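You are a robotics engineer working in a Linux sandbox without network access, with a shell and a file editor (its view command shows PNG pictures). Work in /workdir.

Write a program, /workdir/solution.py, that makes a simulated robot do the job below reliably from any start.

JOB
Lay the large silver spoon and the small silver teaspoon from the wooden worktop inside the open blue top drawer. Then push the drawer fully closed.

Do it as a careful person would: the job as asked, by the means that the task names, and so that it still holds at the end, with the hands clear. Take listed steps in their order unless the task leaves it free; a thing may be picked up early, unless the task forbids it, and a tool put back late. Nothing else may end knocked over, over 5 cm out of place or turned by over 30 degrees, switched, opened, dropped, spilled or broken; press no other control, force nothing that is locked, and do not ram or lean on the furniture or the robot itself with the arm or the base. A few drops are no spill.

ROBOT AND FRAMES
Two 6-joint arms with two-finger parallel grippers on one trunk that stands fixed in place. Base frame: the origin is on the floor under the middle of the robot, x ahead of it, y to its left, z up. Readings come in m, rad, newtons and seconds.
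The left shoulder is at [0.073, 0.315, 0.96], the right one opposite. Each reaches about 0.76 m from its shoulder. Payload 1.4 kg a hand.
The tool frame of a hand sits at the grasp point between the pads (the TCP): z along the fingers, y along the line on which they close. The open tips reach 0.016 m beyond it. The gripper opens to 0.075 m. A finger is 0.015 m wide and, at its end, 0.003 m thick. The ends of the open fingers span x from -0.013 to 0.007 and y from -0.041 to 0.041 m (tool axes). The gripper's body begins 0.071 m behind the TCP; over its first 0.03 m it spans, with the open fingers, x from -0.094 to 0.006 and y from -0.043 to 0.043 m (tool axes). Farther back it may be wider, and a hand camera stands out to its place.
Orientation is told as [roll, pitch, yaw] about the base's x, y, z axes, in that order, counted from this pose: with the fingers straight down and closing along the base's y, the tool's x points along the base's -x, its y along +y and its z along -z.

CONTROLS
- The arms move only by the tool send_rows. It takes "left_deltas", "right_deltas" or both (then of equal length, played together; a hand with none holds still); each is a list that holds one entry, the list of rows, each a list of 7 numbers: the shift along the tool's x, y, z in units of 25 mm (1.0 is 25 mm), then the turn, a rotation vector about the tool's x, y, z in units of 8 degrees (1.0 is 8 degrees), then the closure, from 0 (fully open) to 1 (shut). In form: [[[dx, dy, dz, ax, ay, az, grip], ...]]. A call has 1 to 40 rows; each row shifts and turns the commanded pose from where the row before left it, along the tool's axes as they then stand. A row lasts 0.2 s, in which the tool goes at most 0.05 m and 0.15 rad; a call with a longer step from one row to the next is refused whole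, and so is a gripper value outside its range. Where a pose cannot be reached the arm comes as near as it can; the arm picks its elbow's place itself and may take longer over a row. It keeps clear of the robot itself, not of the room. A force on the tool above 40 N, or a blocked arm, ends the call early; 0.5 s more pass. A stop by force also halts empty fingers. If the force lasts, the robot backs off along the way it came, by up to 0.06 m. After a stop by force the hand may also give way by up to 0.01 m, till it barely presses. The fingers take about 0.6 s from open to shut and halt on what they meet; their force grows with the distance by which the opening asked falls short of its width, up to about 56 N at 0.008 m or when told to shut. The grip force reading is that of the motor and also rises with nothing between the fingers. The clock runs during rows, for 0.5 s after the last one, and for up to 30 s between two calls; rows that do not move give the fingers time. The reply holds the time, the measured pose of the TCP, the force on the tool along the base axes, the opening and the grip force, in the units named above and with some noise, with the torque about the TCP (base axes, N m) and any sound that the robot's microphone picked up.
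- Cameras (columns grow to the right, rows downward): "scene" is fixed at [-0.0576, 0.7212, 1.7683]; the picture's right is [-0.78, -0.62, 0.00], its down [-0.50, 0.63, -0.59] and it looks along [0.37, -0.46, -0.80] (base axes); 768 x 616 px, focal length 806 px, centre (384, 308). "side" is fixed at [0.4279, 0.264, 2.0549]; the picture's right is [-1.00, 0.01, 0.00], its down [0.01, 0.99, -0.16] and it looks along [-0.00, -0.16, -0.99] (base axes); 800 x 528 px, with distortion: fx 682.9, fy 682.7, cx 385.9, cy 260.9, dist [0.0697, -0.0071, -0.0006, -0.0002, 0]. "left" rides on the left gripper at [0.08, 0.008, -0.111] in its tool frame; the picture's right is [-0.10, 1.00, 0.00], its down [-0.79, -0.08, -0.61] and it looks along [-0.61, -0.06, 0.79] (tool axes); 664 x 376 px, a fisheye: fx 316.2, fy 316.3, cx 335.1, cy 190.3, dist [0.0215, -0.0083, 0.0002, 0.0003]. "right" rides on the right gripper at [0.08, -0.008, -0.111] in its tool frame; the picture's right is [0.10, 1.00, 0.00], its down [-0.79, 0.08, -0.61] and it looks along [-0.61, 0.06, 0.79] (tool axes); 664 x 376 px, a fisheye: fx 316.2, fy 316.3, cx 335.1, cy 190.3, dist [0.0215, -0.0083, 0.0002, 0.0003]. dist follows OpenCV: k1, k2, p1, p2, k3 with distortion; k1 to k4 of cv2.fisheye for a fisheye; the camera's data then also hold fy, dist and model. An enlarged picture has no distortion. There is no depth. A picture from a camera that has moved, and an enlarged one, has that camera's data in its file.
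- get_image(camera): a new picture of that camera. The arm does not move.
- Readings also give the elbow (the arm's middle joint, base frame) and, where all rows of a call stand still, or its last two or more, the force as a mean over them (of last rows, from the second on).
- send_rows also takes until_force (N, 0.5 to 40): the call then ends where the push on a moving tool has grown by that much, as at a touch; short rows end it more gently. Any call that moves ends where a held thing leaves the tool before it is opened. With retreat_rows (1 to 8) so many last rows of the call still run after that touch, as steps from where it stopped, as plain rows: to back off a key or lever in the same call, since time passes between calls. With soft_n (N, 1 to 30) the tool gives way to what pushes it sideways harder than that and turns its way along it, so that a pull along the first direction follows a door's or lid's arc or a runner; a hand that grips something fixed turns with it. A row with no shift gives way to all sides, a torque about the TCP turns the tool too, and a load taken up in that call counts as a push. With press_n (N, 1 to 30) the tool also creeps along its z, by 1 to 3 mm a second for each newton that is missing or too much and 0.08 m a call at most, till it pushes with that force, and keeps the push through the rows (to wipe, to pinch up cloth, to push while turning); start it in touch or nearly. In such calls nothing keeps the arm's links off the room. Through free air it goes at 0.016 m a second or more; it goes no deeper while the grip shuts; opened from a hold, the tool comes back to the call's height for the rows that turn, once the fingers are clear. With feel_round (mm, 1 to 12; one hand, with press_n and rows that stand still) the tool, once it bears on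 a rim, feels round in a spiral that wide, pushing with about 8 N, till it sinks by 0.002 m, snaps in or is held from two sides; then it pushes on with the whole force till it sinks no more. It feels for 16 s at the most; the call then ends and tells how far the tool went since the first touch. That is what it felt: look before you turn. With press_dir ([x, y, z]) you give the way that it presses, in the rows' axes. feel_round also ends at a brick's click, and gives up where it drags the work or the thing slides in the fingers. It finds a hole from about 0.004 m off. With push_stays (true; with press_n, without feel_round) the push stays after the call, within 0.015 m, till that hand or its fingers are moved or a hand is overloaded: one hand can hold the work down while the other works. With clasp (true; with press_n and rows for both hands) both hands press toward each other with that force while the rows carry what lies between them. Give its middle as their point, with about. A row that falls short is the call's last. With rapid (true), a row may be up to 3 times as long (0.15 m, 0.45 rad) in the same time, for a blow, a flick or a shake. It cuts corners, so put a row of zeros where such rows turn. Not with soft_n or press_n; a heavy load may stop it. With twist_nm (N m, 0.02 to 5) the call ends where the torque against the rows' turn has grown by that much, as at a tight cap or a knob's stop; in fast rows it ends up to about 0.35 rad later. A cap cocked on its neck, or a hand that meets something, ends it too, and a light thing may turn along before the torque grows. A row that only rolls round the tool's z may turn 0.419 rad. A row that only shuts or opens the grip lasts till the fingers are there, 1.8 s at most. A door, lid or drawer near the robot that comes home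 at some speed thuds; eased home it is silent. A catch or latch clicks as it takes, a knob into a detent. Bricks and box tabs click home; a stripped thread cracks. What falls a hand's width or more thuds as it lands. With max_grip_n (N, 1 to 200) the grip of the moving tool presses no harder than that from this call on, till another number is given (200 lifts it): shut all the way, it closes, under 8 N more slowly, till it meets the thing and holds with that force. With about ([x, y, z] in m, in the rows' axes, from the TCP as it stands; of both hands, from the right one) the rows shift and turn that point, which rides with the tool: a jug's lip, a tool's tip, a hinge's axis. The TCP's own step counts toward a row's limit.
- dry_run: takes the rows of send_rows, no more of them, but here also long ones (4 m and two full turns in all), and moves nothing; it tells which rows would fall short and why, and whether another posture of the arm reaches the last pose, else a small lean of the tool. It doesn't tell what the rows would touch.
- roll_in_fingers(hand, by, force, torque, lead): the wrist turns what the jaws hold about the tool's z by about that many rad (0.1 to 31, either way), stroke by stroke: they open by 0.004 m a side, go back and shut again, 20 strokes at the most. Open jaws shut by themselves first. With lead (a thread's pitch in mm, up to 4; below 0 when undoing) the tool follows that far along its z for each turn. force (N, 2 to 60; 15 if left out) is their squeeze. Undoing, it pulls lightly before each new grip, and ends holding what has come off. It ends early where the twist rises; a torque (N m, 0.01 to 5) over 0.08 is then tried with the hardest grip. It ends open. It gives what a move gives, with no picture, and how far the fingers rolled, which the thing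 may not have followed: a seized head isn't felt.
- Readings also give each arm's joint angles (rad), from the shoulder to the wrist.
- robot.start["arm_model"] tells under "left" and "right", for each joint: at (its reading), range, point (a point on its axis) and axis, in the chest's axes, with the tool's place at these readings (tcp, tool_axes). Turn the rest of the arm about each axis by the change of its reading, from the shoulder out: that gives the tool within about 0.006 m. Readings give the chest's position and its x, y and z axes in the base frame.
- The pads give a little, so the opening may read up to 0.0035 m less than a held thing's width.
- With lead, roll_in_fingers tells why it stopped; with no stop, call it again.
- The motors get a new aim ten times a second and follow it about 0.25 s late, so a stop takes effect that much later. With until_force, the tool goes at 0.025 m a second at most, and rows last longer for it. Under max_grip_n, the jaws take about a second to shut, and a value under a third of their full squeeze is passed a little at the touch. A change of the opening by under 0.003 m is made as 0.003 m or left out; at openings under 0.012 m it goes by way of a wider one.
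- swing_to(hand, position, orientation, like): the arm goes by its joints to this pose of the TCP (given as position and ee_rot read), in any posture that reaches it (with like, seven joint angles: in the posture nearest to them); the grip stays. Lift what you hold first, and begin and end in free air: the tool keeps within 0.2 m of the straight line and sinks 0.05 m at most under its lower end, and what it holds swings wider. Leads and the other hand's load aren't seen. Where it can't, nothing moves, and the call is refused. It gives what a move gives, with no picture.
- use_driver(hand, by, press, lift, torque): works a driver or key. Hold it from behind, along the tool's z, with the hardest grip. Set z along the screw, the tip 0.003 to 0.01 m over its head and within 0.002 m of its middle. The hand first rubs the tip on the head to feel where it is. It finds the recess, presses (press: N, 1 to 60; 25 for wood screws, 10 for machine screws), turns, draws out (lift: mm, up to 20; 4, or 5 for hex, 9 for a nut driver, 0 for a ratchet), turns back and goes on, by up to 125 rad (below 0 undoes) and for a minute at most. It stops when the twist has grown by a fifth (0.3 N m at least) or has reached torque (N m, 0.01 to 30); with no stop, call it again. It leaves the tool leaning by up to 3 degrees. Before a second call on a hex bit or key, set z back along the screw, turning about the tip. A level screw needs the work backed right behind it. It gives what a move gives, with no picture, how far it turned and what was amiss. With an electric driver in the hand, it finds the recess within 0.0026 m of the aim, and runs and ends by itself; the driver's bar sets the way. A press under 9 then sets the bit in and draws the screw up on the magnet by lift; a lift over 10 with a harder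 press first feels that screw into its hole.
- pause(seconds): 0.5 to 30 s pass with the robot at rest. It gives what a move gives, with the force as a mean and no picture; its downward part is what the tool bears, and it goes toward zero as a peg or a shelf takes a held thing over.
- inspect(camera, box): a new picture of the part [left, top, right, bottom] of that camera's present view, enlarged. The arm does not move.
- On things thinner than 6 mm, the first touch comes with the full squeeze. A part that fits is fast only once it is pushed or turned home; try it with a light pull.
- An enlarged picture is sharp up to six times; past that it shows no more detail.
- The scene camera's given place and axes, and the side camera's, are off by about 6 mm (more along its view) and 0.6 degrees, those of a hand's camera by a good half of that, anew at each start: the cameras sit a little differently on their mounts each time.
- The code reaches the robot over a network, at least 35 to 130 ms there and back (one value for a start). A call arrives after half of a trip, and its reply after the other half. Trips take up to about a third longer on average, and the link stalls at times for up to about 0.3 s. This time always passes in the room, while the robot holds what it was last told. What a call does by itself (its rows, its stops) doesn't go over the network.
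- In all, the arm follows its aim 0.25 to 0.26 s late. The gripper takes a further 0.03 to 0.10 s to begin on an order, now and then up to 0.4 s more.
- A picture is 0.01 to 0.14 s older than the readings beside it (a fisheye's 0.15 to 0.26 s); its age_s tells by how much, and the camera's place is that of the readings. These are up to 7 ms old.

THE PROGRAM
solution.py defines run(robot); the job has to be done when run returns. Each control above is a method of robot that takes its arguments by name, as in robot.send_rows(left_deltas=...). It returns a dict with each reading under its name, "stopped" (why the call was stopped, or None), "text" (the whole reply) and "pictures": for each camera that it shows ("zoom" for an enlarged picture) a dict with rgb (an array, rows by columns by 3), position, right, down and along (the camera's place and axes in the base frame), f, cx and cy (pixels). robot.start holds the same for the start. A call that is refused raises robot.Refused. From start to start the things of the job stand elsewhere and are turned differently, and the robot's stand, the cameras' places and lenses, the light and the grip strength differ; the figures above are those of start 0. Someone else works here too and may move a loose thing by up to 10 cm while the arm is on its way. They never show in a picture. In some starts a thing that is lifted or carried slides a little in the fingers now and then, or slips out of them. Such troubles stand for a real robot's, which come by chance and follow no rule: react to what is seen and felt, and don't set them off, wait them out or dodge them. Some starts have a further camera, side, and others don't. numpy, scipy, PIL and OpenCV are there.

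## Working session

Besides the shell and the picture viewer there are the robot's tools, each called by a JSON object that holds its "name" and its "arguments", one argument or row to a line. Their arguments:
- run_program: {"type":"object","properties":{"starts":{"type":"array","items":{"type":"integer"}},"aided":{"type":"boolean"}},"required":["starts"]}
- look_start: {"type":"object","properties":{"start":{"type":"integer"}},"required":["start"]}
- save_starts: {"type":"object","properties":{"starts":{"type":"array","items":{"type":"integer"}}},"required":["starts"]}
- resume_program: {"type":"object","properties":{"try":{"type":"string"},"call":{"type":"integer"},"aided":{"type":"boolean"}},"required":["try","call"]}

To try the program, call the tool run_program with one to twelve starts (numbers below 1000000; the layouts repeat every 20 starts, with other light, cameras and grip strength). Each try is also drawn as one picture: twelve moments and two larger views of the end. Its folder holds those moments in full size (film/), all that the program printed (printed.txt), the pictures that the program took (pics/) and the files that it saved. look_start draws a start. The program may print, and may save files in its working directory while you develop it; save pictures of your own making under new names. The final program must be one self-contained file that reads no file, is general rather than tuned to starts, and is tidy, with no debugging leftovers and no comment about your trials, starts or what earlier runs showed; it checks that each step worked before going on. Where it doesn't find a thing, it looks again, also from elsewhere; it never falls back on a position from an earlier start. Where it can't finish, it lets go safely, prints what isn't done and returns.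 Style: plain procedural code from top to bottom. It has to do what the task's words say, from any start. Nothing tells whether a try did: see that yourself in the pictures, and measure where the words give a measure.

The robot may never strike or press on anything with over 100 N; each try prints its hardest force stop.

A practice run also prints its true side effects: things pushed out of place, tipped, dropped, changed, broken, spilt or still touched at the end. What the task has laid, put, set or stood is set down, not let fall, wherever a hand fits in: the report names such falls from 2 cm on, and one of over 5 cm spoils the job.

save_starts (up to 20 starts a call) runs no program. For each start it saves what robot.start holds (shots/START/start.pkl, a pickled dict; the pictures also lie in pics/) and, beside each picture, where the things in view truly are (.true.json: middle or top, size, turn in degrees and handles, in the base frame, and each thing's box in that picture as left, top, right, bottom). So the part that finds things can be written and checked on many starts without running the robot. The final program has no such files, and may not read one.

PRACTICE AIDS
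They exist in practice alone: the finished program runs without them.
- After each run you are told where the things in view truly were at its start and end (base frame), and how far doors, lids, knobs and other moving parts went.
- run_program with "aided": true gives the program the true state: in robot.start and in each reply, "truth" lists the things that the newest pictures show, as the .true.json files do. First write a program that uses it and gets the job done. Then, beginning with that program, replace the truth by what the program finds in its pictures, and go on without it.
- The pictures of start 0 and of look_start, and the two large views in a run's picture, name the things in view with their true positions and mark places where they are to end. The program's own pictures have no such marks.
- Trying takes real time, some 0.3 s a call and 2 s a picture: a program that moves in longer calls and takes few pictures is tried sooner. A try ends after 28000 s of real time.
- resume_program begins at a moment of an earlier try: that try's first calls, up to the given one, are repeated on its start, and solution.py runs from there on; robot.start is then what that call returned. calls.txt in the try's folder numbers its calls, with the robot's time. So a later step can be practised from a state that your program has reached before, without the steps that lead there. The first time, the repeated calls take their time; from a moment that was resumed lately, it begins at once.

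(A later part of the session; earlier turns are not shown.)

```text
truly, parts that move: top shake counter drawer slides from 0 (shut) to 475 (open) mm: 320 at the start, 320 to 320 on the way, 320 at the end; shake mixer power switch slides from 0 (shut) to 16 (open) mm: 0 at the start, 0 to 0 on the way, 0 at the end; shake mixer cup holder turns from 0 (shut) to 360 (open) degrees: -0 at the start, -0 to -0 on the way, -0 at the end; second shake counter drawer slides from 0 (shut) to 475 (open) mm: 0 at the start, 0 to 0 on the way, 0 at the end
np.float64(3.141592653589793), skew=np.float64(0.0), lean=np.float64(0.5934119456780721), cost=np.float64(0.591715976331361))
  #23 set_opening<aided t26 p[0.5427, 0.2717, 0.9937] F[-2.1, -0.9, -1.4] o0.0749 g0 
  #24 travel<aided t28 p[0.5289, 0.3813, 1.0246] F[8.7, 1.7, 4.0] o0.0749 g0 
  #25 get_image {'camera': 'left'}
  #26 aided t29 p[0.5698, 0.3687, 0.9861] F[-6.3, -1.1, -2.4] o0.0749 g0 
  #27 get_image {'camera': 'left'}
  #28 set_opening<aided t31 p[0.5711, 0.3691, 0.9857] F[-5.7, -1.2, -3.1] o0.0302 g0 
  #29 aided t32 p[0.6233, 0.3604, 0.963] F[-9.7, -1.3, -3.0] o0.0302 g0 
  #30 get_image {'camera': 'left'}
  #31 shift<lower_to_touch<aided t34 p[0.6219, 0.3588, 0.9438] F[10.2, 2.6, 2.4] o0.0302 g0 
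  #32 shift<lower_to_touch<aided t35 p[0.6235, 0.3592, 0.9332] F[6.3, 2.1, 0.8] o0.0302 g0 
  #33 shift<lower_to_touch<aided t36 p[0.6233, 0.3589, 0.9325] F[7.1, 1.3, 4.4] o0.0302 g0 
  #34 shift<lower_to_touch<aided t37 p[0.6231, 0.3592, 0.9317] F[4.8, 1.0, 6.6] o0.0302 g0 
TOUCH True [-0.0012  0.0004  0.0045]
  #35 get_image {'camera': 'left'}
  #36 shift<aided t39 p[0.6064, 0.3601, 0.9661] F[-0.2, -0.9, -2.4] o0.0302 g0 
  #37 shift<aided t40 p[0.5593, 0.3751, 1.0139] F[10.1, 1.3, 3.9] o0.0302 g0 
teaspoon namespace(along=np.float64(-0.27), flip=np.float64(3.141592653589793), skew=np.float64(0.0), lean=np.float64(0.5235987755982988), cost=np.float64(0.2130177514792897))
  #38 set_opening<aided t42 p[0.5573, 0.3749, 1.0124] F[4.9, 0.5, 1.0] o0.0749 g0 
  #39 travel<aided t44 p[0.5069, 0.1851, 1.0224] F[5.9, -1.2, 2.9] o0.0749 g0 
  #40 get_image {'camera': 'left'}
  #41 aided t46 p[0.5363, 0.1495, 0.9856] F[-6.9, 2.0, -3.0] o0.0749 g0 
  #42 get_image {'camera': 'left'}
  #43 set_opening<aided t47 p[0.539, 0.1491, 0.9863] F[-1.3, 0.0, -0.3] o0.0302 g0 
  #44 aided t48 p[0.5756, 0.1138, 0.9646] F[2.4, -1.7, 1.0] o0.0302 g0 
  #45 get_image {'camera': 'left'}
  #46 shift<lower_to_touch<aided t50 p[0.5748, 0.1131, 0.944] F[-1.2, 2.4, -1.0] o0.0302 g0 
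  #47 shift<lower_to_touch<aided t51 p[0.5772, 0.1126, 0.9339] F[9.3, -2.7, 3.0] o0.0302 g0 
  #48 shift<lower_to_touch<aided t52 p[0.5767, 0.1122, 0.9335] F[6.4, -2.4, 4.6] o0.0302 g0 
  #49 shift<lower_to_touch<aided t53 p[0.5766, 0.1123, 0.9326] F[5.1, -1.2, 7.4] o0.0302 g0 
TOUCH True [ 0.0002 -0.0003  0.0052]
  #50 get_image {'camera': 'left'}
  #51 shift<aided t55 p[0.5613, 0.1233, 0.9675] F[-5.5, 1.5, -5.1] o0.0302 g0 
  #52 shift<aided t56 p[0.5297, 0.1614, 1.0124] F[9.3, -1.4, 3.0] o0.0302 g0

start 103: the program ran to its end; ended at 52 s after 51 calls; force stops 0; side effects: none; picture: runs/009_start103/film.png
truly, at the start (base frame, m): spoon middle [0.634, 0.229, 0.919], turned 146.0 degrees; top shake counter drawer inside top [0.64, 0.027, 0.76], turned -45.0 degrees; teaspoon middle [0.648, 0.104, 0.917], turned -47.0 degrees; top shake counter drawer middle [0.593, -0.02, 0.778], slid to 0.32 (shut 0.0, open 0.475); gym towel middle [0.543, -0.465, 1.132], its own corners [[0.639, -0.363, 1.019], [0.444, -0.546, 1.032], [0.455, -0.564, 1.026], [0.645, -0.38, 1.037]], 12% lying open; shaker cup middle [0.622, 0.481, 0.985], turned 135.0 degrees; whey tablet middle [0.73, 0.281, 0.922], turned 135.0 degrees; shaker lid middle [0.622, 0.481, 1.077], turned 135.0 degrees; whey tablet middle [0.74, 0.243, 0.922], turned -175.0 degrees; whey tablet dish middle [0.746, 0.265, 0.917], turned 135.0 degrees
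truly, at the end (base frame, m): spoon middle [0.628, 0.138, 0.919], turned 147.0 degrees; top shake counter drawer inside top [0.64, 0.027, 0.76], turned -45.0 degrees; teaspoon middle [0.648, 0.104, 0.917], turned -47.0 degrees; top shake counter drawer middle [0.593, -0.02, 0.778], slid to 0.32 (shut 0.0, open 0.475); whey tablet middle [0.74, 0.243, 0.922], turned -175.0 degrees; whey tablet middle [0.73, 0.281, 0.922], turned 135.0 degrees; whey tablet dish middle [0.746, 0.265, 0.917], turned 135.0 degrees; whey tablet middle [0.768, 0.271, 0.922], turned -125.0 degrees; shaker cup middle [0.707, 0.424, 0.985], turned 135.0 degrees; shaker lid middle [0.707, 0.424, 1.077], turned 135.0 degrees; shaker cup middle [0.622, 0.481, 0.985], turned 135.0 degrees; shaker lid middle [0.622, 0.481, 1.077], turned 135.0 degrees; soda bottle middle [0.813, 0.007, 1.01], turned 135.0 degrees; shake mixer power switch middle [0.878, 0.267, 0.978], slid to 0.0 (shut 0.0, open 0.016); gym towel middle [0.543, -0.465, 1.132], its own corners [[0.639, -0.363, 1.019], [0.444, -0.546, 1.032], [0.455, -0.564, 1.026], [0.645, -0.38, 1.037]], 12% lying open; shake mixer middle [0.933, 0.311, 0.94], turned -45.0 degrees
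truly, parts that move: top shake counter drawer slides from 0 (shut) to 475 (open) mm: 320 at the start, 320 to 320 on the way, 320 at the end; shake mixer power switch slides from 0 (shut) to 16 (open) mm: 0 at the start, 0 to 0 on the way, 0 at the end; shake mixer cup holder turns from 0 (shut) to 360 (open) degrees: -0 at the start, -0 to -0 on the way, -0 at the end
2 p[0.6166, 0.23, 0.9883] F[7.9, -1.0, 2.9] o0.0303 g0 
spoon namespace(along=np.float64(0.33), flip=np.float64(3.141592653589793), skew=np.float64(0.0), lean=np.float64(0.4537856055185257), cost=np.float64(5.023668639053255))
  #23 set_opening<aided t24 p[0.6168, 0.2298, 0.9879] F[6.2, 0.1, 1.8] o0.0751 g0 
  #24 travel<aided t26 p[0.4923, 0.2321, 1.0231] F[5.4, -0.1, 3.1] o0.0751 g0 
  #25 get_image {'camera': 'left'}
  #26 aided t27 p[0.5293, 0.2074, 0.9849] F[-7.5, 1.6, -2.8] o0.0751 g0 
  #27 get_image {'camera': 'left'}
  #28 set_opening<aided t29 p[0.5307, 0.2066, 0.9854] F[-1.8, 1.2, 0.5] o0.0581 g0 
  #29 aided t30 p[0.5753, 0.1809, 0.9612] F[-7.7, 2.4, -2.1] o0.0581 g0 
  #30 get_image {'camera': 'left'}
  #31 shift<lower_to_touch<aided t31 p[0.5742, 0.1805, 0.9466] F[5.4, -0.4, 1.8] o0.0581 g0 
  #32 shift<lower_to_touch<aided t32 p[0.573, 0.1799, 0.9357] F[4.6, -0.2, 3.3] o0.0581 g0 
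  #33 shift<lower_to_touch<aided t34 p[0.5727, 0.1802, 0.935] F[7.4, -0.8, 6.7] o0.0578 g0 
  #34 shift<lower_to_touch<aided t35 p[0.5721, 0.1807, 0.9343] F[4.8, -0.8, 6.8] o0.0578 g0 
TOUCH True [-0.0023  0.0016  0.0069]
  #35 get_image {'camera': 'left'}
  #36 shift<aided t36 p[0.5561, 0.1882, 0.9666] F[-6.1, 1.2, -4.8] o0.0581 g0 
  #37 shift<aided t38 p[0.5183, 0.2166, 1.014] F[8.0, -1.6, 3.2] o0.0581 g0 
teaspoon namespace(along=np.float64(-0.27), flip=np.float64(0.0), skew=np.float64(0.06981317007977318), lean=np.float64(0.6632251157578453), cost=np.float64(1.4097633136094674))
  #38 set_opening<aided t39 p[0.5164, 0.2173, 1.0132] F[6.2, -1.7, 2.6] o0.0751 g0 
  #39 travel<aided t40 p[0.5439, 0.2035, 1.0219] F[4.9, -0.4, 3.0] o0.0751 g0 
  #40 get_image {'camera': 'left'}
  #41 aided t42 p[0.5777, 0.1717, 0.984] F[-6.2, 1.5, -1.6] o0.0751 g0 
  #42 get_image {'camera': 'left'}
  #43 set_opening<aided t44 p[0.5793, 0.1718, 0.984] F[-4.7, 1.3, -1.6] o0.0296 g0 
  #44 aided t45 p[0.619, 0.137, 0.9623] F[-8.6, 1.6, -2.0] o0.0296 g0 
  #45 get_image {'camera': 'left'}
  #46 shift<lower_to_touch<aided t46 p[0.6208, 0.1355, 0.9544] F[-0.7, 0.9, 0.8] o0.0296 g0 
  #47 shift<lower_to_touch<aided t48 p[0.618, 0.136, 0.9407] F[1.3, -0.7, 1.0] o0.0296 g0 
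  #48 shift<lower_to_touch<aided t49 p[0.6168, 0.1359, 0.9376] F[5.5, 0.1, 5.3] o0.0292 g0 
TOUCH True [-0.0007 -0.0001  0.0107]
  #49 get_image {'camera': 'left'}
  #50 shift<aided t50 p[0.6015, 0.1483, 0.9749] F[5.6, -2.1, -0.3] o0.0296 g0 
  #51 shift<aided t52 p[0.5672, 0.1836, 1.0212] F[4.8, -0.8, 2.5] o0.0296 g0

start 104: the program ran to its end; ended at 61 s after 54 calls; force stops 0; side effects: none; picture: runs/009_start104/film.png
truly, at the start (base frame, m): spoon middle [0.576, 0.387, 0.919], turned -63.0 degrees; top shake counter drawer inside top [0.64, 0.168, 0.76], turned -45.0 degrees; teaspoon middle [0.553, 0.277, 0.917], turned 135.0 degrees; top shake counter drawer middle [0.593, 0.121, 0.778], slid to 0.32 (shut 0.0, open 0.475); gym towel middle [0.543, -0.324, 1.132], its own corners [[0.639, -0.222, 1.019], [0.444, -0.405, 1.032], [0.455, -0.423, 1.026], [0.645, -0.238, 1.037]], 12% lying open; shaker cup middle [0.622, 0.622, 0.985], turned 135.0 degrees
truly, at the end (base frame, m): spoon middle [0.651, 0.362, 0.919], turned -59.0 degrees; top shake counter drawer inside top [0.64, 0.168, 0.76], turned -45.0 degrees; teaspoon middle [0.553, 0.277, 0.917], turned 135.0 degrees; top shake counter drawer middle [0.593, 0.121, 0.778], slid to 0.32 (shut 0.0, open 0.475); whey tablet middle [0.74, 0.384, 0.922], turned -175.0 degrees; whey tablet middle [0.73, 0.423, 0.922], turned 135.0 degrees; whey tablet dish middle [0.746, 0.407, 0.917], turned 135.0 degrees; whey tablet middle [0.768, 0.413, 0.922], turned -125.0 degrees; shaker cup middle [0.707, 0.566, 0.985], turned 135.0 degrees; soda bottle middle [0.813, 0.148, 1.01], turned 135.0 degrees; shaker lid middle [0.707, 0.566, 1.077], turned 135.0 degrees; shaker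 cup middle [0.622, 0.622, 0.985], turned 135.0 degrees; shaker lid middle [0.622, 0.622, 1.077], turned 135.0 degrees; gym towel middle [0.543, -0.324, 1.132], its own corners [[0.639, -0.222, 1.019], [0.444, -0.405, 1.032], [0.455, -0.423, 1.026], [0.645, -0.238, 1.037]], 12% lying open; shake mixer power switch middle [0.878, 0.409, 0.978], slid to 0.0 (shut 0.0, open 0.016); soda bottle middle [0.891, 0.071, 1.01], turned 135.0 degrees
truly, parts that move: top shake counter drawer slides from 0 (shut) to 475 (open) mm: 320 at the start, 320 to 320 on the way, 320 at the end; shake mixer power switch slides from 0 (shut) to 16 (open) mm: 0 at the start, 0 to 0 on the way, 0 at the end; shake mixer cup holder turns from 0 (shut) to 360 (open) degrees: -0 at the start, -0 to -0 on the way, -0 at the end; second shake counter drawer slides from 0 (shut) to 475 (open) mm: 0 at the start, 0 to 0 on the way, 0 at the end
0.9891] F[3.2, 2.0, 0.8] o0.0748 g0 
  #24 travel<aided t29 p[0.5344, 0.4698, 1.0279] F[0.5, 0.3, 0.6] o0.0748 g0 
  #25 get_image {'camera': 'left'}
  #26 aided t31 p[0.5756, 0.4394, 0.9846] F[-6.8, -3.1, -2.7] o0.0748 g0 
  #27 get_image {'camera': 'left'}
  #28 set_opening<aided t32 p[0.5754, 0.4394, 0.9848] F[-5.6, -1.4, -1.8] o0.0304 g0 
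  #29 aided t34 p[0.6153, 0.4106, 0.9649] F[-5.6, -2.2, -0.8] o0.0304 g0 
  #30 get_image {'camera': 'left'}
  #31 shift<lower_to_touch<aided t35 p[0.6182, 0.4118, 0.9494] F[3.0, 0.6, 2.1] o0.0304 g0 
  #32 shift<lower_to_touch<aided t36 p[0.6173, 0.4113, 0.9324] F[13.7, 5.8, 2.6] o0.0304 g0 
  #33 shift<lower_to_touch<aided t38 p[0.6179, 0.4115, 0.9234] F[4.9, 2.7, 2.3] o0.0304 g1 
  #34 shift<lower_to_touch<aided t39 p[0.6176, 0.4114, 0.9231] F[4.8, 3.5, 3.8] o0.0304 g0 
  #35 shift<lower_to_touch<aided t40 p[0.6173, 0.4114, 0.9225] F[3.9, 4.7, 6.2] o0.0304 g0 
TOUCH True [-0.0015  0.0015 -0.0041]
  #36 get_image {'camera': 'left'}
  #37 shift<aided t42 p[0.6026, 0.42, 0.9579] F[8.6, 3.4, 0.4] o0.0304 g0 
  #38 shift<aided t43 p[0.5625, 0.4502, 0.9961] F[6.0, 3.2, -0.1] o0.0304 g0 
teaspoon namespace(along=np.float64(-0.27), flip=np.float64(3.141592653589793), skew=np.float64(0.0), lean=np.float64(0.4537856055185257), cost=np.float64(0.02366863905325444))
  #39 set_opening<aided t45 p[0.5615, 0.4496, 0.9991] F[6.1, 2.2, 2.2] o0.0752 g0 
  #40 travel<aided t47 p[0.5088, 0.3233, 1.0237] F[5.4, 0.0, 0.1] o0.0752 g0 
  #41 get_image {'camera': 'left'}
  #42 aided t48 p[0.5401, 0.2883, 0.9868] F[-2.6, 1.1, 1.1] o0.0752 g0 
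  #43 get_image {'camera': 'left'}
  #44 set_opening<aided t50 p[0.5403, 0.2882, 0.9859] F[-1.8, 0.4, 1.0] o0.0300 g0 
  #45 aided t51 p[0.5781, 0.2539, 0.9638] F[-3.7, -0.2, -0.9] o0.0300 g0 
  #46 get_image {'camera': 'left'}
  #47 shift<lower_to_touch<aided t53 p[0.5771, 0.2538, 0.9478] F[5.2, -0.8, 2.3] o0.0300 g0 
  #48 shift<lower_to_touch<aided t54 p[0.5762, 0.2541, 0.93] F[8.4, 0.4, 2.1] o0.0300 g0 
  #49 shift<lower_to_touch<aided t55 p[0.577, 0.2543, 0.9242] F[8.5, 0.0, 2.9] o0.0300 g0 
  #50 shift<lower_to_touch<aided t56 p[0.577, 0.2543, 0.9233] F[2.1, 0.3, 3.7] o0.0300 g0 
  #51 shift<lower_to_touch<aided t58 p[0.5769, 0.2541, 0.9226] F[5.0, 1.0, 7.9] o0.0300 g0 
TOUCH True [-0.0001  0.0011 -0.0048]
  #52 get_image {'camera': 'left'}
  #53 shift<aided t59 p[0.5611, 0.2659, 0.9567] F[-3.5, -1.1, -3.5] o0.0300 g0 
  #54 shift<aided t60 p[0.5303, 0.3036, 1.0021] F[4.1, -0.7, 0.8] o0.0300 g0

start 105: the program ran to its end; ended at 47 s after 43 calls; force stops 0; side effects: none; picture: runs/009_start105/film.png
truly, at the start (base frame, m): spoon middle [0.547, 0.227, 0.919], turned 128.0 degrees; top shake counter drawer inside top [0.64, 0.027, 0.76], turned -45.0 degrees; teaspoon middle [0.553, 0.136, 0.917], turned 135.0 degrees; top shake counter drawer middle [0.593, -0.02, 0.778], slid to 0.32 (shut 0.0, open 0.475); gym towel middle [0.543, -0.465, 1.132], its own corners [[0.639, -0.363, 1.019], [0.444, -0.546, 1.032], [0.455, -0.564, 1.026], [0.645, -0.38, 1.037]], 12% lying open; shaker cup middle [0.622, 0.481, 0.985], turned 135.0 degrees; whey tablet middle [0.73, 0.281, 0.922], turned 135.0 degrees; shaker lid middle [0.622, 0.481, 1.077], turned 135.0 degrees; whey tablet middle [0.74, 0.243, 0.922], turned -175.0 degrees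; whey tablet dish middle [0.746, 0.265, 0.917], turned 135.0 degrees
truly, at the end (base frame, m): spoon middle [0.547, 0.227, 0.919], turned 128.0 degrees; teaspoon middle [0.553, 0.136, 0.917], turned 135.0 degrees; top shake counter drawer middle [0.593, -0.02, 0.778], slid to 0.32 (shut 0.0, open 0.475); whey tablet middle [0.74, 0.243, 0.922], turned -175.0 degrees; whey tablet middle [0.73, 0.281, 0.922], turned 135.0 degrees; whey tablet dish middle [0.746, 0.265, 0.917], turned 135.0 degrees; whey tablet middle [0.768, 0.271, 0.922], turned -125.0 degrees; shaker cup middle [0.707, 0.424, 0.985], turned 135.0 degrees; soda bottle middle [0.813, 0.007, 1.01], turned 135.0 degrees; shaker lid middle [0.707, 0.424, 1.077], turned 135.0 degrees; gym towel middle [0.543, -0.465, 1.132], its own corners [[0.639, -0.363, 1.019], [0.444, -0.546, 1.032], [0.455, -0.564, 1.026], [0.645, -0.38, 1.037]], 12% lying open; shaker cup middle [0.622, 0.481, 0.985], turned 135.0 degrees; shaker lid middle [0.622, 0.481, 1.077], turned 135.0 degrees; shake mixer power switch middle [0.878, 0.267, 0.978], slid to 0.0 (shut 0.0, open 0.016); soda bottle middle [0.891, -0.071, 1.01], turned 135.0 degrees; shake mixer middle [0.933, 0.311, 0.94], turned -45.0 degrees
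truly, parts that move: top shake counter drawer slides from 0 (shut) to 475 (open) mm: 320 at the start, 320 to 320 on the way, 320 at the end; shake mixer power switch slides from 0 (shut) to 16 (open) mm: 0 at the start, 0 to 0 on the way, 0 at the end; second shake counter drawer slides from 0 (shut) to 475 (open) mm: 0 at the start, 0 to 0 on the way, 0 at the end
p.float64(3.141592653589793), skew=np.float64(0.0), lean=np.float64(0.4886921905584123), cost=np.float64(0.09467455621301776))
  #14 set_opening<aided t14 p[0.5848, 0.089, 1.0619] F[-5.4, 2.8, -2.3] o0.0749 g0 
  #15 travel<aided t18 p[0.5155, 0.2683, 1.0245] F[-3.9, -0.1, -3.7] o0.0749 g0 
  #16 get_image {'camera': 'left'}
  #17 aided t20 p[0.5424, 0.2304, 0.9865] F[-4.7, 0.6, -1.6] o0.0749 g0 
  #18 get_image {'camera': 'left'}
  #19 set_opening<aided t21 p[0.5448, 0.2305, 0.986] F[0.2, 0.6, 1.1] o0.0305 g0 
  #20 aided t23 p[0.5764, 0.191, 0.9612] F[-8.1, 1.2, -2.3] o0.0305 g0 
  #21 get_image {'camera': 'left'}
  #22 shift<lower_to_touch<aided t24 p[0.5745, 0.1912, 0.9432] F[3.0, -0.3, -0.3] o0.0305 g0 
  #23 shift<lower_to_touch<aided t25 p[0.5759, 0.1912, 0.9325] F[10.4, -0.8, 3.4] o0.0305 g0 
  #24 shift<lower_to_touch<aided t26 p[0.5755, 0.1912, 0.932] F[11.1, -0.4, 5.9] o0.0305 g0 
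  #25 shift<lower_to_touch<aided t28 p[0.5752, 0.1916, 0.9317] F[9.3, -0.8, 8.2] o0.0305 g0 
TOUCH True [-0.0005  0.0014  0.0043]
  #26 get_image {'camera': 'left'}
  #27 shift<aided t29 p[0.5639, 0.2055, 0.9813] F[-11.7, 0.5, -3.9] o0.0305 g0 
  #28 shift<aided t31 p[0.536, 0.2441, 1.0124] F[1.8, -1.2, -0.1] o0.0305 g0 
teaspoon namespace(along=np.float64(-0.27), flip=np.float64(3.141592653589793), skew=np.float64(0.0), lean=np.float64(0.5235987755982988), cost=np.float64(0.2130177514792897))
  #29 set_opening<aided t32 p[0.535, 0.2438, 1.0123] F[1.2, 0.1, -1.0] o0.0749 g0 
  #30 travel<aided t34 p[0.5067, 0.1835, 1.023] F[9.4, -1.1, 5.1] o0.0749 g0 
  #31 get_image {'camera': 'left'}
  #32 aided t36 p[0.538, 0.1507, 0.9857] F[-8.2, 3.0, -3.5] o0.0749 g0 
  #33 get_image {'camera': 'left'}
  #34 set_opening<aided t37 p[0.5381, 0.1506, 0.9859] F[-4.0, 1.5, -0.4] o0.0305 g0 
  #35 aided t39 p[0.577, 0.114, 0.9597] F[-10.0, 3.0, -4.9] o0.0305 g0 
  #36 get_image {'camera': 'left'}
  #37 shift<lower_to_touch<aided t40 p[0.5757, 0.1138, 0.942] F[-6.9, 4.0, -3.0] o0.0305 g0 
  #38 shift<lower_to_touch<aided t41 p[0.5754, 0.1143, 0.9333] F[9.7, -2.7, 3.3] o0.0302 g0 
  #39 shift<lower_to_touch<aided t43 p[0.5751, 0.1145, 0.9326] F[9.2, -1.7, 5.6] o0.0302 g0 
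  #40 shift<lower_to_touch<aided t44 p[0.575, 0.1142, 0.9316] F[9.3, -1.8, 9.4] o0.0302 g0 
TOUCH True [-0.0014  0.0016  0.0042]
  #41 get_image {'camera': 'left'}
  #42 shift<aided t45 p[0.5614, 0.1254, 0.9664] F[-1.2, -0.5, -1.4] o0.0305 g0 
  #43 shift<aided t47 p[0.5298, 0.1606, 1.0124] F[6.9, -1.5, 1.5] o0.0305 g0

start 106: the program ran to its end; ended at 47 s after 44 calls; force stops 0; side effects: none; picture: runs/009_start106/film.png
truly, at the start (base frame, m): spoon middle [0.553, 0.279, 0.919], turned 150.0 degrees; top shake counter drawer inside top [0.604, 0.062, 0.76], turned -45.0 degrees; teaspoon middle [0.538, 0.166, 0.917], turned -31.0 degrees; top shake counter drawer middle [0.557, 0.015, 0.778], slid to 0.32 (shut 0.0, open 0.475); gym towel middle [0.508, -0.43, 1.132], its own corners [[0.603, -0.328, 1.019], [0.409, -0.511, 1.032], [0.42, -0.529, 1.026], [0.61, -0.344, 1.037]], 12% lying open; shaker cup middle [0.587, 0.516, 0.985], turned 135.0 degrees; shaker lid middle [0.587, 0.516, 1.077], turned 135.0 degrees; shaker cup middle [0.672, 0.46, 0.985], turned 135.0 degrees
truly, at the end (base frame, m): spoon middle [0.553, 0.279, 0.919], turned 150.0 degrees; top shake counter drawer inside top [0.604, 0.062, 0.76], turned -45.0 degrees; teaspoon middle [0.538, 0.166, 0.917], turned -31.0 degrees; top shake counter drawer middle [0.557, 0.015, 0.778], slid to 0.32 (shut 0.0, open 0.475); whey tablet middle [0.705, 0.278, 0.922], turned -175.0 degrees; whey tablet middle [0.694, 0.317, 0.922], turned 135.0 degrees; whey tablet dish middle [0.711, 0.301, 0.917], turned 135.0 degrees; gym towel middle [0.508, -0.43, 1.132], its own corners [[0.603, -0.328, 1.019], [0.409, -0.511, 1.032], [0.42, -0.529, 1.026], [0.61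, -0.344, 1.037]], 12% lying open; whey tablet middle [0.733, 0.307, 0.922], turned -125.0 degrees; shaker cup middle [0.587, 0.516, 0.985], turned 135.0 degrees; shaker cup middle [0.672, 0.46, 0.985], turned 135.0 degrees; shaker lid middle [0.587, 0.516, 1.077], turned 135.0 degrees; soda bottle middle [0.778, 0.042, 1.01], turned 135.0 degrees; shake mixer power switch middle [0.843, 0.303, 0.978], slid to 0.0 (shut 0.0, open 0.016)
truly, parts that move: top shake counter drawer slides from 0 (shut) to 475 (open) mm: 320 at the start, 320 to 320 on the way, 320 at the end; shake mixer power switch slides from 0 (shut) to 16 (open) mm: 0 at the start, 0 to 0 on the way, 0 at the end; shake mixer cup holder turns from 0 (shut) to 360 (open) degrees: -0 at the start, -0 to -0 on the way, -0 at the end; second shake counter drawer slides from 0 (shut) to 475 (open) mm: 0 at the start, 0 to 0 on the way, 0 at the end
6921905584123), cost=np.float64(0.09467455621301776))
  #14 set_opening<aided t14 p[0.5457, 0.1222, 1.0613] F[-5.2, 3.0, -2.7] o0.0750 g0 
  #15 travel<aided t17 p[0.5097, 0.3056, 1.0233] F[5.8, -0.1, 2.8] o0.0750 g0 
  #16 get_image {'camera': 'left'}
  #17 aided t18 p[0.5464, 0.2818, 0.9843] F[-6.8, 0.5, -1.2] o0.0750 g0 
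  #18 get_image {'camera': 'left'}
  #19 set_opening<aided t20 p[0.5479, 0.2821, 0.9848] F[-5.8, 0.2, -2.5] o0.0296 g0 
  #20 aided t22 p[0.5931, 0.2564, 0.9612] F[-8.7, 0.8, -1.3] o0.0296 g0 
  #21 get_image {'camera': 'left'}
  #22 shift<lower_to_touch<aided t23 p[0.5939, 0.2565, 0.948] F[5.1, 0.4, 2.0] o0.0296 g0 
  #23 shift<lower_to_touch<aided t24 p[0.5925, 0.2562, 0.9306] F[8.3, 0.4, 2.0] o0.0296 g0 
  #24 shift<lower_to_touch<aided t25 p[0.5932, 0.2564, 0.927] F[7.7, -0.6, 3.2] o0.0296 g0 
  #25 shift<lower_to_touch<aided t26 p[0.593, 0.2562, 0.9262] F[8.7, 0.8, 6.5] o0.0296 g0 
TOUCH True [-0.0004  0.0005 -0.0012]
  #26 get_image {'camera': 'left'}
  #27 shift<aided t28 p[0.5758, 0.2649, 0.9675] F[7.0, 0.1, 0.5] o0.0296 g0 
  #28 shift<aided t29 p[0.5365, 0.2904, 1.0132] F[7.9, -0.4, 3.5] o0.0296 g0 
teaspoon namespace(along=np.float64(-0.27), flip=np.float64(0.0), skew=np.float64(0.0), lean=np.float64(0.4188790204786391), cost=np.float64(7.468505611559876e-32))
  #29 set_opening<aided t31 p[0.5326, 0.2904, 1.0132] F[-3.2, -0.8, -3.2] o0.0750 g0 
  #30 travel<aided t33 p[0.418, 0.238, 1.0258] F[4.2, 0.2, 2.6] o0.0750 g0 
  #31 get_image {'camera': 'left'}
  #32 aided t35 p[0.4552, 0.2147, 0.9825] F[-3.8, 1.0, -1.9] o0.0750 g0 
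  #33 get_image {'camera': 'left'}
  #34 set_opening<aided t36 p[0.4568, 0.2144, 0.9829] F[-3.6, 1.7, -1.3] o0.0300 g0 
  #35 aided t38 p[0.4991, 0.1893, 0.9582] F[-5.7, 1.3, -2.0] o0.0300 g0 
  #36 get_image {'camera': 'left'}
  #37 shift<lower_to_touch<aided t39 p[0.5035, 0.1883, 0.9538] F[0.6, 1.0, 1.8] o0.0300 g0 
  #38 shift<lower_to_touch<aided t40 p[0.5028, 0.1881, 0.9432] F[1.4, -0.3, 2.5] o0.0300 g0 
  #39 shift<lower_to_touch<aided t41 p[0.5027, 0.1883, 0.9344] F[3.7, 0.5, 3.0] o0.0300 g0 
  #40 shift<lower_to_touch<aided t42 p[0.5028, 0.1878, 0.9257] F[0.0, 0.9, 4.3] o0.0300 g0 
  #41 shift<lower_to_touch<aided t44 p[0.5028, 0.1882, 0.925] F[2.7, -1.0, 9.5] o0.0300 g0 
TOUCH True [ 0.0002  0.0009 -0.0025]
  #42 get_image {'camera': 'left'}
  #43 shift<aided t45 p[0.4841, 0.1964, 0.9607] F[2.7, -1.1, -0.7] o0.0300 g0 
  #44 shift<aided t46 p[0.4456, 0.2231, 1.0053] F[4.1, -2.0, 1.1] o0.0300 g0

start 107: the program ran to its end; ended at 44 s after 42 calls; force stops 0; side effects: none; picture: runs/009_start107/film.png
truly, at the start (base frame, m): spoon middle [0.623, 0.346, 0.919], turned 137.0 degrees; top shake counter drawer inside top [0.64, 0.168, 0.76], turned -45.0 degrees; teaspoon middle [0.553, 0.277, 0.917], turned 135.0 degrees; top shake counter drawer middle [0.593, 0.121, 0.778], slid to 0.32 (shut 0.0, open 0.475); gym towel middle [0.543, -0.324, 1.132], its own corners [[0.639, -0.222, 1.019], [0.444, -0.405, 1.032], [0.455, -0.423, 1.026], [0.645, -0.238, 1.037]], 12% lying open; shaker cup middle [0.622, 0.622, 0.985], turned 135.0 degrees
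truly, at the end (base frame, m): spoon middle [0.621, 0.344, 0.919], turned 137.0 degrees; top shake counter drawer inside top [0.64, 0.168, 0.76], turned -45.0 degrees; teaspoon middle [0.553, 0.277, 0.917], turned 135.0 degrees; top shake counter drawer middle [0.593, 0.121, 0.778], slid to 0.32 (shut 0.0, open 0.475); whey tablet middle [0.74, 0.384, 0.922], turned -175.0 degrees; whey tablet middle [0.73, 0.423, 0.922], turned 135.0 degrees; whey tablet dish middle [0.746, 0.407, 0.917], turned 135.0 degrees; whey tablet middle [0.768, 0.413, 0.922], turned -125.0 degrees; shaker cup middle [0.707, 0.566, 0.985], turned 135.0 degrees; soda bottle middle [0.813, 0.148, 1.01], turned 135.0 degrees; shaker lid middle [0.707, 0.566, 1.077], turned 135.0 degrees; shaker cup middle [0.622, 0.622, 0.985], turned 135.0 degrees; shaker lid middle [0.622, 0.622, 1.077], turned 135.0 degrees; gym towel middle [0.543, -0.324, 1.132], its own corners [[0.639, -0.222, 1.019], [0.444, -0.405, 1.032], [0.455, -0.423, 1.026], [0.645, -0.238, 1.037]], 12% lying open; shake mixer power switch middle [0.878, 0.409, 0.978], slid to 0.0 (shut 0.0, open 0.016); soda bottle middle [0.891, 0.071, 1.01], turned 135.0 degrees
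truly, parts that move: top shake counter drawer slides from 0 (shut) to 475 (open) mm: 320 at the start, 320 to 320 on the way, 320 at the end; shake mixer power switch slides from 0 (shut) to 16 (open) mm: 0 at the start, 0 to 0 on the way, 0 at the end; shake mixer cup holder turns from 0 (shut) to 360 (open) degrees: -0 at the start, -0 to -0 on the way, -0 at the end; second shake counter drawer slides from 0 (shut) to 475 (open) mm: 0 at the start, 0 to 0 on the way, 0 at the end
0 
  #13 get_image {'camera': 'left'}
spoon namespace(along=np.float64(-0.27), flip=np.float64(3.141592653589793), skew=np.float64(0.13962634015954636), lean=np.float64(0.767944870877505), cost=np.float64(4.006863905325444))
  #14 set_opening<aided t14 p[0.5848, 0.2259, 1.0632] F[0.6, -0.4, 0.5] o0.0749 g0 
  #15 travel<aided t18 p[0.5728, 0.373, 1.0193] F[1.7, 0.3, 0.6] o0.0749 g0 
  #16 get_image {'camera': 'left'}
  #17 aided t19 p[0.6112, 0.3444, 0.9845] F[-6.6, -0.9, -2.3] o0.0749 g0 
  #18 get_image {'camera': 'left'}
  #19 set_opening<aided t20 p[0.6119, 0.3444, 0.9831] F[-6.6, -1.2, -2.1] o0.0296 g0 
  #20 aided t22 p[0.6552, 0.3155, 0.9622] F[5.3, 1.8, 1.8] o0.0296 g0 
  #21 get_image {'camera': 'left'}
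  #22 shift<lower_to_touch<aided t23 p[0.654, 0.3166, 0.9395] F[14.5, 2.4, 1.6] o0.0296 g0 
  #23 shift<lower_to_touch<aided t24 p[0.6528, 0.3147, 0.9378] F[6.6, 1.8, 2.9] o0.0296 g0 
  #24 shift<lower_to_touch<aided t25 p[0.6513, 0.3147, 0.9363] F[5.6, 2.1, 5.6] o0.0296 g0 
TOUCH True [-0.0028 -0.0009  0.0099]
  #25 get_image {'camera': 'left'}
  #26 shift<aided t27 p[0.6381, 0.3264, 0.987] F[5.4, 0.0, 1.9] o0.0296 g0 
  #27 shift<aided t28 p[0.5996, 0.3558, 1.0196] F[-1.6, -0.8, -1.9] o0.0296 g0 
teaspoon namespace(along=np.float64(-0.27), flip=np.float64(3.141592653589793), skew=np.float64(0.0), lean=np.float64(0.4537856055185257), cost=np.float64(0.02366863905325444))
  #28 set_opening<aided t30 p[0.598, 0.3549, 1.0194] F[5.2, 1.5, 2.3] o0.0749 g0 
  #29 travel<aided t32 p[0.5082, 0.3242, 1.0232] F[7.0, 2.0, 2.8] o0.0749 g0 
  #30 get_image {'camera': 'left'}
  #31 aided t33 p[0.5389, 0.2884, 0.9851] F[-5.4, 0.7, -2.9] o0.0749 g0 
  #32 get_image {'camera': 'left'}
  #33 set_opening<aided t35 p[0.5416, 0.2885, 0.9853] F[-5.0, -0.2, -3.8] o0.0296 g0 
  #34 aided t36 p[0.5765, 0.2531, 0.9609] F[-7.2, 0.7, -1.5] o0.0296 g0 
  #35 get_image {'camera': 'left'}
  #36 shift<lower_to_touch<aided t37 p[0.5764, 0.253, 0.9452] F[7.0, -1.0, 2.8] o0.0296 g0 
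  #37 shift<lower_to_touch<aided t39 p[0.5765, 0.2526, 0.9339] F[8.0, -0.3, 2.4] o0.0296 g0 
  #38 shift<lower_to_touch<aided t40 p[0.5757, 0.2519, 0.9332] F[11.9, -0.1, 4.6] o0.0296 g0 
  #39 shift<lower_to_touch<aided t41 p[0.5757, 0.2526, 0.932] F[5.8, -0.2, 8.0] o0.0296 g0 
TOUCH True [-0.0013 -0.0004  0.0046]
  #40 get_image {'camera': 'left'}
  #41 shift<aided t42 p[0.5616, 0.2655, 0.9801] F[-6.7, -0.4, -3.4] o0.0296 g0 
  #42 shift<aided t44 p[0.5295, 0.3017, 1.0122] F[9.9, 1.1, 4.4] o0.0296 g0

start 108: the program ran to its end; ended at 58 s after 53 calls; force stops 0; side effects: none; picture: runs/009_start108/film.png
truly, at the start (base frame, m): spoon middle [0.525, 0.194, 0.919], turned 127.0 degrees; top shake counter drawer inside top [0.604, 0.062, 0.76], turned -45.0 degrees; teaspoon middle [0.535, 0.281, 0.917], turned -41.0 degrees; top shake counter drawer middle [0.557, 0.015, 0.778], slid to 0.32 (shut 0.0, open 0.475); gym towel middle [0.508, -0.43, 1.132], its own corners [[0.603, -0.328, 1.019], [0.409, -0.511, 1.032], [0.42, -0.529, 1.026], [0.61, -0.344, 1.037]], 12% lying open; whey tablet middle [0.694, 0.317, 0.922], turned 135.0 degrees; shaker cup middle [0.587, 0.516, 0.985], turned 135.0 degrees; whey tablet middle [0.705, 0.278, 0.922], turned -175.0 degrees; whey tablet dish middle [0.711, 0.301, 0.917], turned 135.0 degrees; shaker cup middle [0.672, 0.46, 0.985], turned 135.0 degrees; whey tablet middle [0.733, 0.307, 0.922], turned -125.0 degrees
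truly, at the end (base frame, m): spoon middle [0.592, 0.149, 0.919], turned 127.0 degrees; top shake counter drawer inside top [0.604, 0.062, 0.76], turned -45.0 degrees; teaspoon middle [0.535, 0.281, 0.917], turned -41.0 degrees; top shake counter drawer middle [0.557, 0.015, 0.778], slid to 0.32 (shut 0.0, open 0.475); shaker cup middle [0.587, 0.516, 0.985], turned 135.0 degrees; shaker cup middle [0.672, 0.46, 0.985], turned 135.0 degrees; shaker lid middle [0.672, 0.46, 1.077], turned 135.0 degrees; whey tablet middle [0.694, 0.317, 0.922], turned 135.0 degrees; whey tablet middle [0.705, 0.278, 0.922], turned -175.0 degrees; whey tablet dish middle [0.711, 0.301, 0.917], turned 135.0 degrees; whey tablet middle [0.733, 0.307, 0.922], turned -125.0 degrees; gym towel middle [0.508, -0.43, 1.132], its own corners [[0.603, -0.328, 1.019], [0.409, -0.511, 1.032], [0.42, -0.529, 1.026], [0.61, -0.344, 1.037]], 12% lying open; pot of basil middle [0.729, 0.629, 1.035], turned 135.0 degrees; shake mixer power switch middle [0.843, 0.303, 0.978], slid to 0.0 (shut 0.0, open 0.016); shake mixer middle [0.898, 0.346, 0.94], turned -45.0 degrees; soda bottle middle [0.778, 0.042, 1.01], turned 135.0 degrees
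truly, parts that move: top shake counter drawer slides from 0 (shut) to 475 (open) mm: 320 at the start, 320 to 320 on the way, 320 at the end; shake mixer power switch slides from 0 (shut) to 16 (open) mm: 0 at the start, 0 to 0 on the way, 0 at the end; shake mixer cup holder turns from 0 (shut) to 360 (open) degrees: -0 at the start, -0 to -0 on the way, -0 at the end
oat64(0.7330382858376184), cost=np.float64(1.9171597633136093))
  #23 set_opening<aided t25 p[0.5227, 0.1953, 0.9894] F[4.5, -1.3, 1.7] o0.0752 g0 
  #24 travel<aided t26 p[0.5591, 0.1943, 1.0181] F[3.9, -0.2, 1.3] o0.0752 g0 
  #25 get_image {'camera': 'left'}
  #26 aided t28 p[0.5844, 0.1574, 0.9843] F[-9.0, 2.0, -3.0] o0.0752 g0 
  #27 get_image {'camera': 'left'}
  #28 set_opening<aided t30 p[0.587, 0.1569, 0.985] F[0.2, 0.6, -0.3] o0.0304 g0 
  #29 aided t31 p[0.618, 0.1148, 0.9608] F[-9.3, 1.4, -2.8] o0.0304 g0 
  #30 get_image {'camera': 'left'}
  #31 shift<lower_to_touch<aided t32 p[0.6175, 0.115, 0.947] F[3.9, -0.4, 1.4] o0.0304 g0 
  #32 shift<lower_to_touch<aided t34 p[0.6169, 0.1153, 0.9321] F[5.0, 0.7, 2.1] o0.0304 g0 
  #33 shift<lower_to_touch<aided t35 p[0.6169, 0.1152, 0.9317] F[7.3, -0.4, 4.8] o0.0304 g0 
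  #34 shift<lower_to_touch<aided t36 p[0.6166, 0.1154, 0.9308] F[2.6, 0.9, 6.1] o0.0304 g1 
TOUCH True [-0.0018  0.0014  0.0042]
  #35 get_image {'camera': 'left'}
  #36 shift<aided t38 p[0.6077, 0.1294, 0.9745] F[0.8, -0.6, -1.4] o0.0304 g0 
  #37 shift<aided t39 p[0.5795, 0.1686, 1.0109] F[5.4, -1.5, 1.8] o0.0304 g0 
teaspoon namespace(along=np.float64(-0.27), flip=np.float64(0.0), skew=np.float64(0.0), lean=np.float64(0.4188790204786391), cost=np.float64(7.468505611559876e-32))
  #38 set_opening<aided t41 p[0.5767, 0.1692, 1.0126] F[-0.7, -1.0, -2.1] o0.0748 g0 
  #39 travel<aided t43 p[0.4313, 0.3754, 1.024] F[3.1, 0.8, 2.0] o0.0748 g0 
  #40 get_image {'camera': 'left'}
  #41 aided t45 p[0.4647, 0.3412, 0.9857] F[-1.4, 0.0, 0.5] o0.0748 g0 
  #42 get_image {'camera': 'left'}
  #43 set_opening<aided t47 p[0.4645, 0.3416, 0.9835] F[-3.9, -0.6, -1.9] o0.0304 g0 
  #44 aided t48 p[0.5016, 0.3094, 0.9581] F[-4.3, 0.0, -2.0] o0.0304 g0 
  #45 get_image {'camera': 'left'}
  #46 shift<lower_to_touch<aided t50 p[0.505, 0.3097, 0.9525] F[4.6, 0.9, 2.6] o0.0304 g0 
  #47 shift<lower_to_touch<aided t51 p[0.5038, 0.3097, 0.9414] F[2.8, 0.3, 2.9] o0.0304 g0 
  #48 shift<lower_to_touch<aided t52 p[0.5049, 0.3095, 0.9331] F[1.3, -0.5, 2.5] o0.0304 g0 
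  #49 shift<lower_to_touch<aided t53 p[0.5055, 0.31, 0.9285] F[5.9, 1.6, 6.6] o0.0304 g1 
  #50 shift<lower_to_touch<aided t54 p[0.5053, 0.3097, 0.928] F[2.4, 2.0, 11.1] o0.0304 g0 
TOUCH True [0.0014 0.0016 0.0005]
  #51 get_image {'camera': 'left'}
  #52 shift<aided t56 p[0.4881, 0.321, 0.9594] F[5.8, 0.5, 0.8] o0.0304 g0 
  #53 shift<aided t58 p[0.4515, 0.3548, 1.0024] F[6.4, 0.4, 1.4] o0.0304 g0

start 109: the program ran to its end; ended at 40 s after 37 calls; force stops 0; side effects: none; picture: runs/009_start109/film.png
truly, at the start (base frame, m): spoon middle [0.677, 0.118, 0.919], turned -33.0 degrees; top shake counter drawer inside top [0.71, 0.027, 0.76], turned -45.0 degrees; teaspoon middle [0.735, 0.165, 0.917], turned 138.0 degrees; top shake counter drawer middle [0.663, -0.02, 0.778], slid to 0.32 (shut 0.0, open 0.475); gym towel middle [0.614, -0.465, 1.132], its own corners [[0.709, -0.363, 1.019], [0.515, -0.546, 1.032], [0.526, -0.564, 1.026], [0.716, -0.38, 1.037]], 12% lying open; shaker cup middle [0.693, 0.481, 0.985], turned 135.0 degrees
truly, at the end (base frame, m): spoon middle [0.677, 0.118, 0.919], turned -33.0 degrees; top shake counter drawer inside top [0.71, 0.027, 0.76], turned -45.0 degrees; teaspoon middle [0.791, 0.112, 0.917], turned 138.0 degrees; top shake counter drawer middle [0.663, -0.02, 0.778], slid to 0.32 (shut 0.0, open 0.475); whey tablet middle [0.8, 0.281, 0.922], turned 135.0 degrees; whey tablet middle [0.811, 0.243, 0.922], turned -175.0 degrees; whey tablet dish middle [0.817, 0.265, 0.917], turned 135.0 degrees; whey tablet middle [0.839, 0.271, 0.922], turned -125.0 degrees; shaker cup middle [0.778, 0.424, 0.985], turned 135.0 degrees; shaker lid middle [0.778, 0.424, 1.077], turned 135.0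 degrees; shaker cup middle [0.693, 0.481, 0.985], turned 135.0 degrees; shaker lid middle [0.693, 0.481, 1.077], turned 135.0 degrees; shake mixer power switch middle [0.949, 0.267, 0.978], slid to 0.0 (shut 0.0, open 0.016); soda bottle middle [0.884, 0.007, 1.01], turned 135.0 degrees; gym towel middle [0.614, -0.465, 1.132], its own corners [[0.709, -0.363, 1.019], [0.515, -0.546, 1.032], [0.526, -0.564, 1.026], [0.716, -0.38, 1.037]], 12% lying open; shake mixer middle [1.004, 0.311, 0.94], turned -45.0 degrees
truly, parts that move: top shake counter drawer slides from 0 (shut) to 475 (open) mm: 320 at the start, 320 to 320 on the way, 320 at the end; shake mixer power switch slides from 0 (shut) to 16 (open) mm: 0 at the start, 0 to 0 on the way, 0 at the end; second shake counter drawer slides from 0 (shut) to 475 (open) mm: 0 at the start, 0 to 0 on the way, 0 at the end; shake mixer cup holder turns from 0 (shut) to 360 (open) degrees: -0 at the start, -0 to -0 on the way, -0 at the end
_image {'camera': 'left'}
  #10 travel<aided t11 p[0.5339, 0.2054, 1.0648] F[-4.8, 0.7, -2.2] o0.0750 g0 
  #11 get_image {'camera': 'left'}
  #12 travel<aided t13 p[0.5307, 0.1324, 0.983] F[-2.9, 0.3, -1.3] o0.0750 g0 
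  #13 get_image {'camera': 'left'}
spoon namespace(along=np.float64(-0.27), flip=np.float64(0.0), skew=np.float64(0.0), lean=np.float64(0.6632251157578453), cost=np.float64(1.1597633136094674))
  #14 set_opening<aided t14 p[0.5307, 0.1324, 0.983] F[-2.9, 2.5, -0.9] o0.0750 g0 
  #15 travel<aided t18 p[0.5454, 0.2029, 1.0211] F[5.8, -0.7, 2.6] o0.0750 g0 
  #16 get_image {'camera': 'left'}
  #17 aided t19 p[0.5844, 0.1782, 0.985] F[-6.9, 1.7, -2.6] o0.0750 g0 
  #18 get_image {'camera': 'left'}
  #19 set_opening<aided t21 p[0.5857, 0.1782, 0.985] F[-5.2, 0.2, 0.0] o0.0304 g0 
  #20 aided t22 p[0.6299, 0.1505, 0.962] F[-9.0, 2.4, -2.4] o0.0304 g0 
  #21 get_image {'camera': 'left'}
  #22 shift<lower_to_touch<aided t24 p[0.6277, 0.151, 0.9392] F[5.7, -1.5, 1.0] o0.0304 g0 
  #23 shift<lower_to_touch<aided t25 p[0.6287, 0.1508, 0.9319] F[9.4, -1.4, 2.7] o0.0304 g0 
  #24 shift<lower_to_touch<aided t26 p[0.6284, 0.1505, 0.9311] F[7.5, -1.5, 5.2] o0.0304 g0 
  #25 shift<lower_to_touch<aided t27 p[0.6284, 0.1508, 0.9305] F[6.0, -0.5, 6.1] o0.0304 g0 
TOUCH True [-0.0004  0.0015  0.0036]
  #26 get_image {'camera': 'left'}
  #27 shift<aided t28 p[0.6116, 0.1584, 0.9671] F[1.5, -0.6, -2.6] o0.0304 g0 
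  #28 shift<aided t30 p[0.5718, 0.1863, 1.0133] F[8.6, -1.9, 2.9] o0.0304 g0 
teaspoon namespace(along=np.float64(0.39), flip=np.float64(3.141592653589793), skew=np.float64(0.2792526803190927), lean=np.float64(0.8377580409572782), cost=np.float64(21.168284023668654))
  #29 set_opening<aided t32 p[0.5719, 0.1855, 1.0126] F[-2.3, -0.2, -1.2] o0.0748 g0 
  #30 travel<aided t33 p[0.5978, 0.2496, 1.0196] F[3.7, 0.3, 0.3] o0.0748 g0 
  #31 get_image {'camera': 'left'}
  #32 aided t35 p[0.6372, 0.229, 0.9821] F[-6.8, 0.9, -1.8] o0.0748 g0 
  #33 get_image {'camera': 'left'}
  #34 set_opening<aided t36 p[0.6391, 0.2291, 0.9839] F[-7.6, 1.0, -1.9] o0.0579 g0 
  #35 aided t38 p[0.6875, 0.2079, 0.9621] F[-15.9, 1.0, -3.7] o0.0579 g0 
  #36 get_image {'camera': 'left'}
MOVED teaspoon [0.735 0.165 0.91 ] {'name': 'teaspoon', 'centre': [0.791, 0.112, 0.917], 'size': [0.14, 0.029, 0.014], 'yaw': 138.0, 'tilt': 0, 'foot_top_z': [0.91, 0.924], 'handles': [[0.806, 0.099, 0.917]]}
  #37 shift<aided t40 p[0.6416, 0.2269, 0.9893] F[8.2, -1.1, 2.6] o0.0579 g0 
teaspoon None
```

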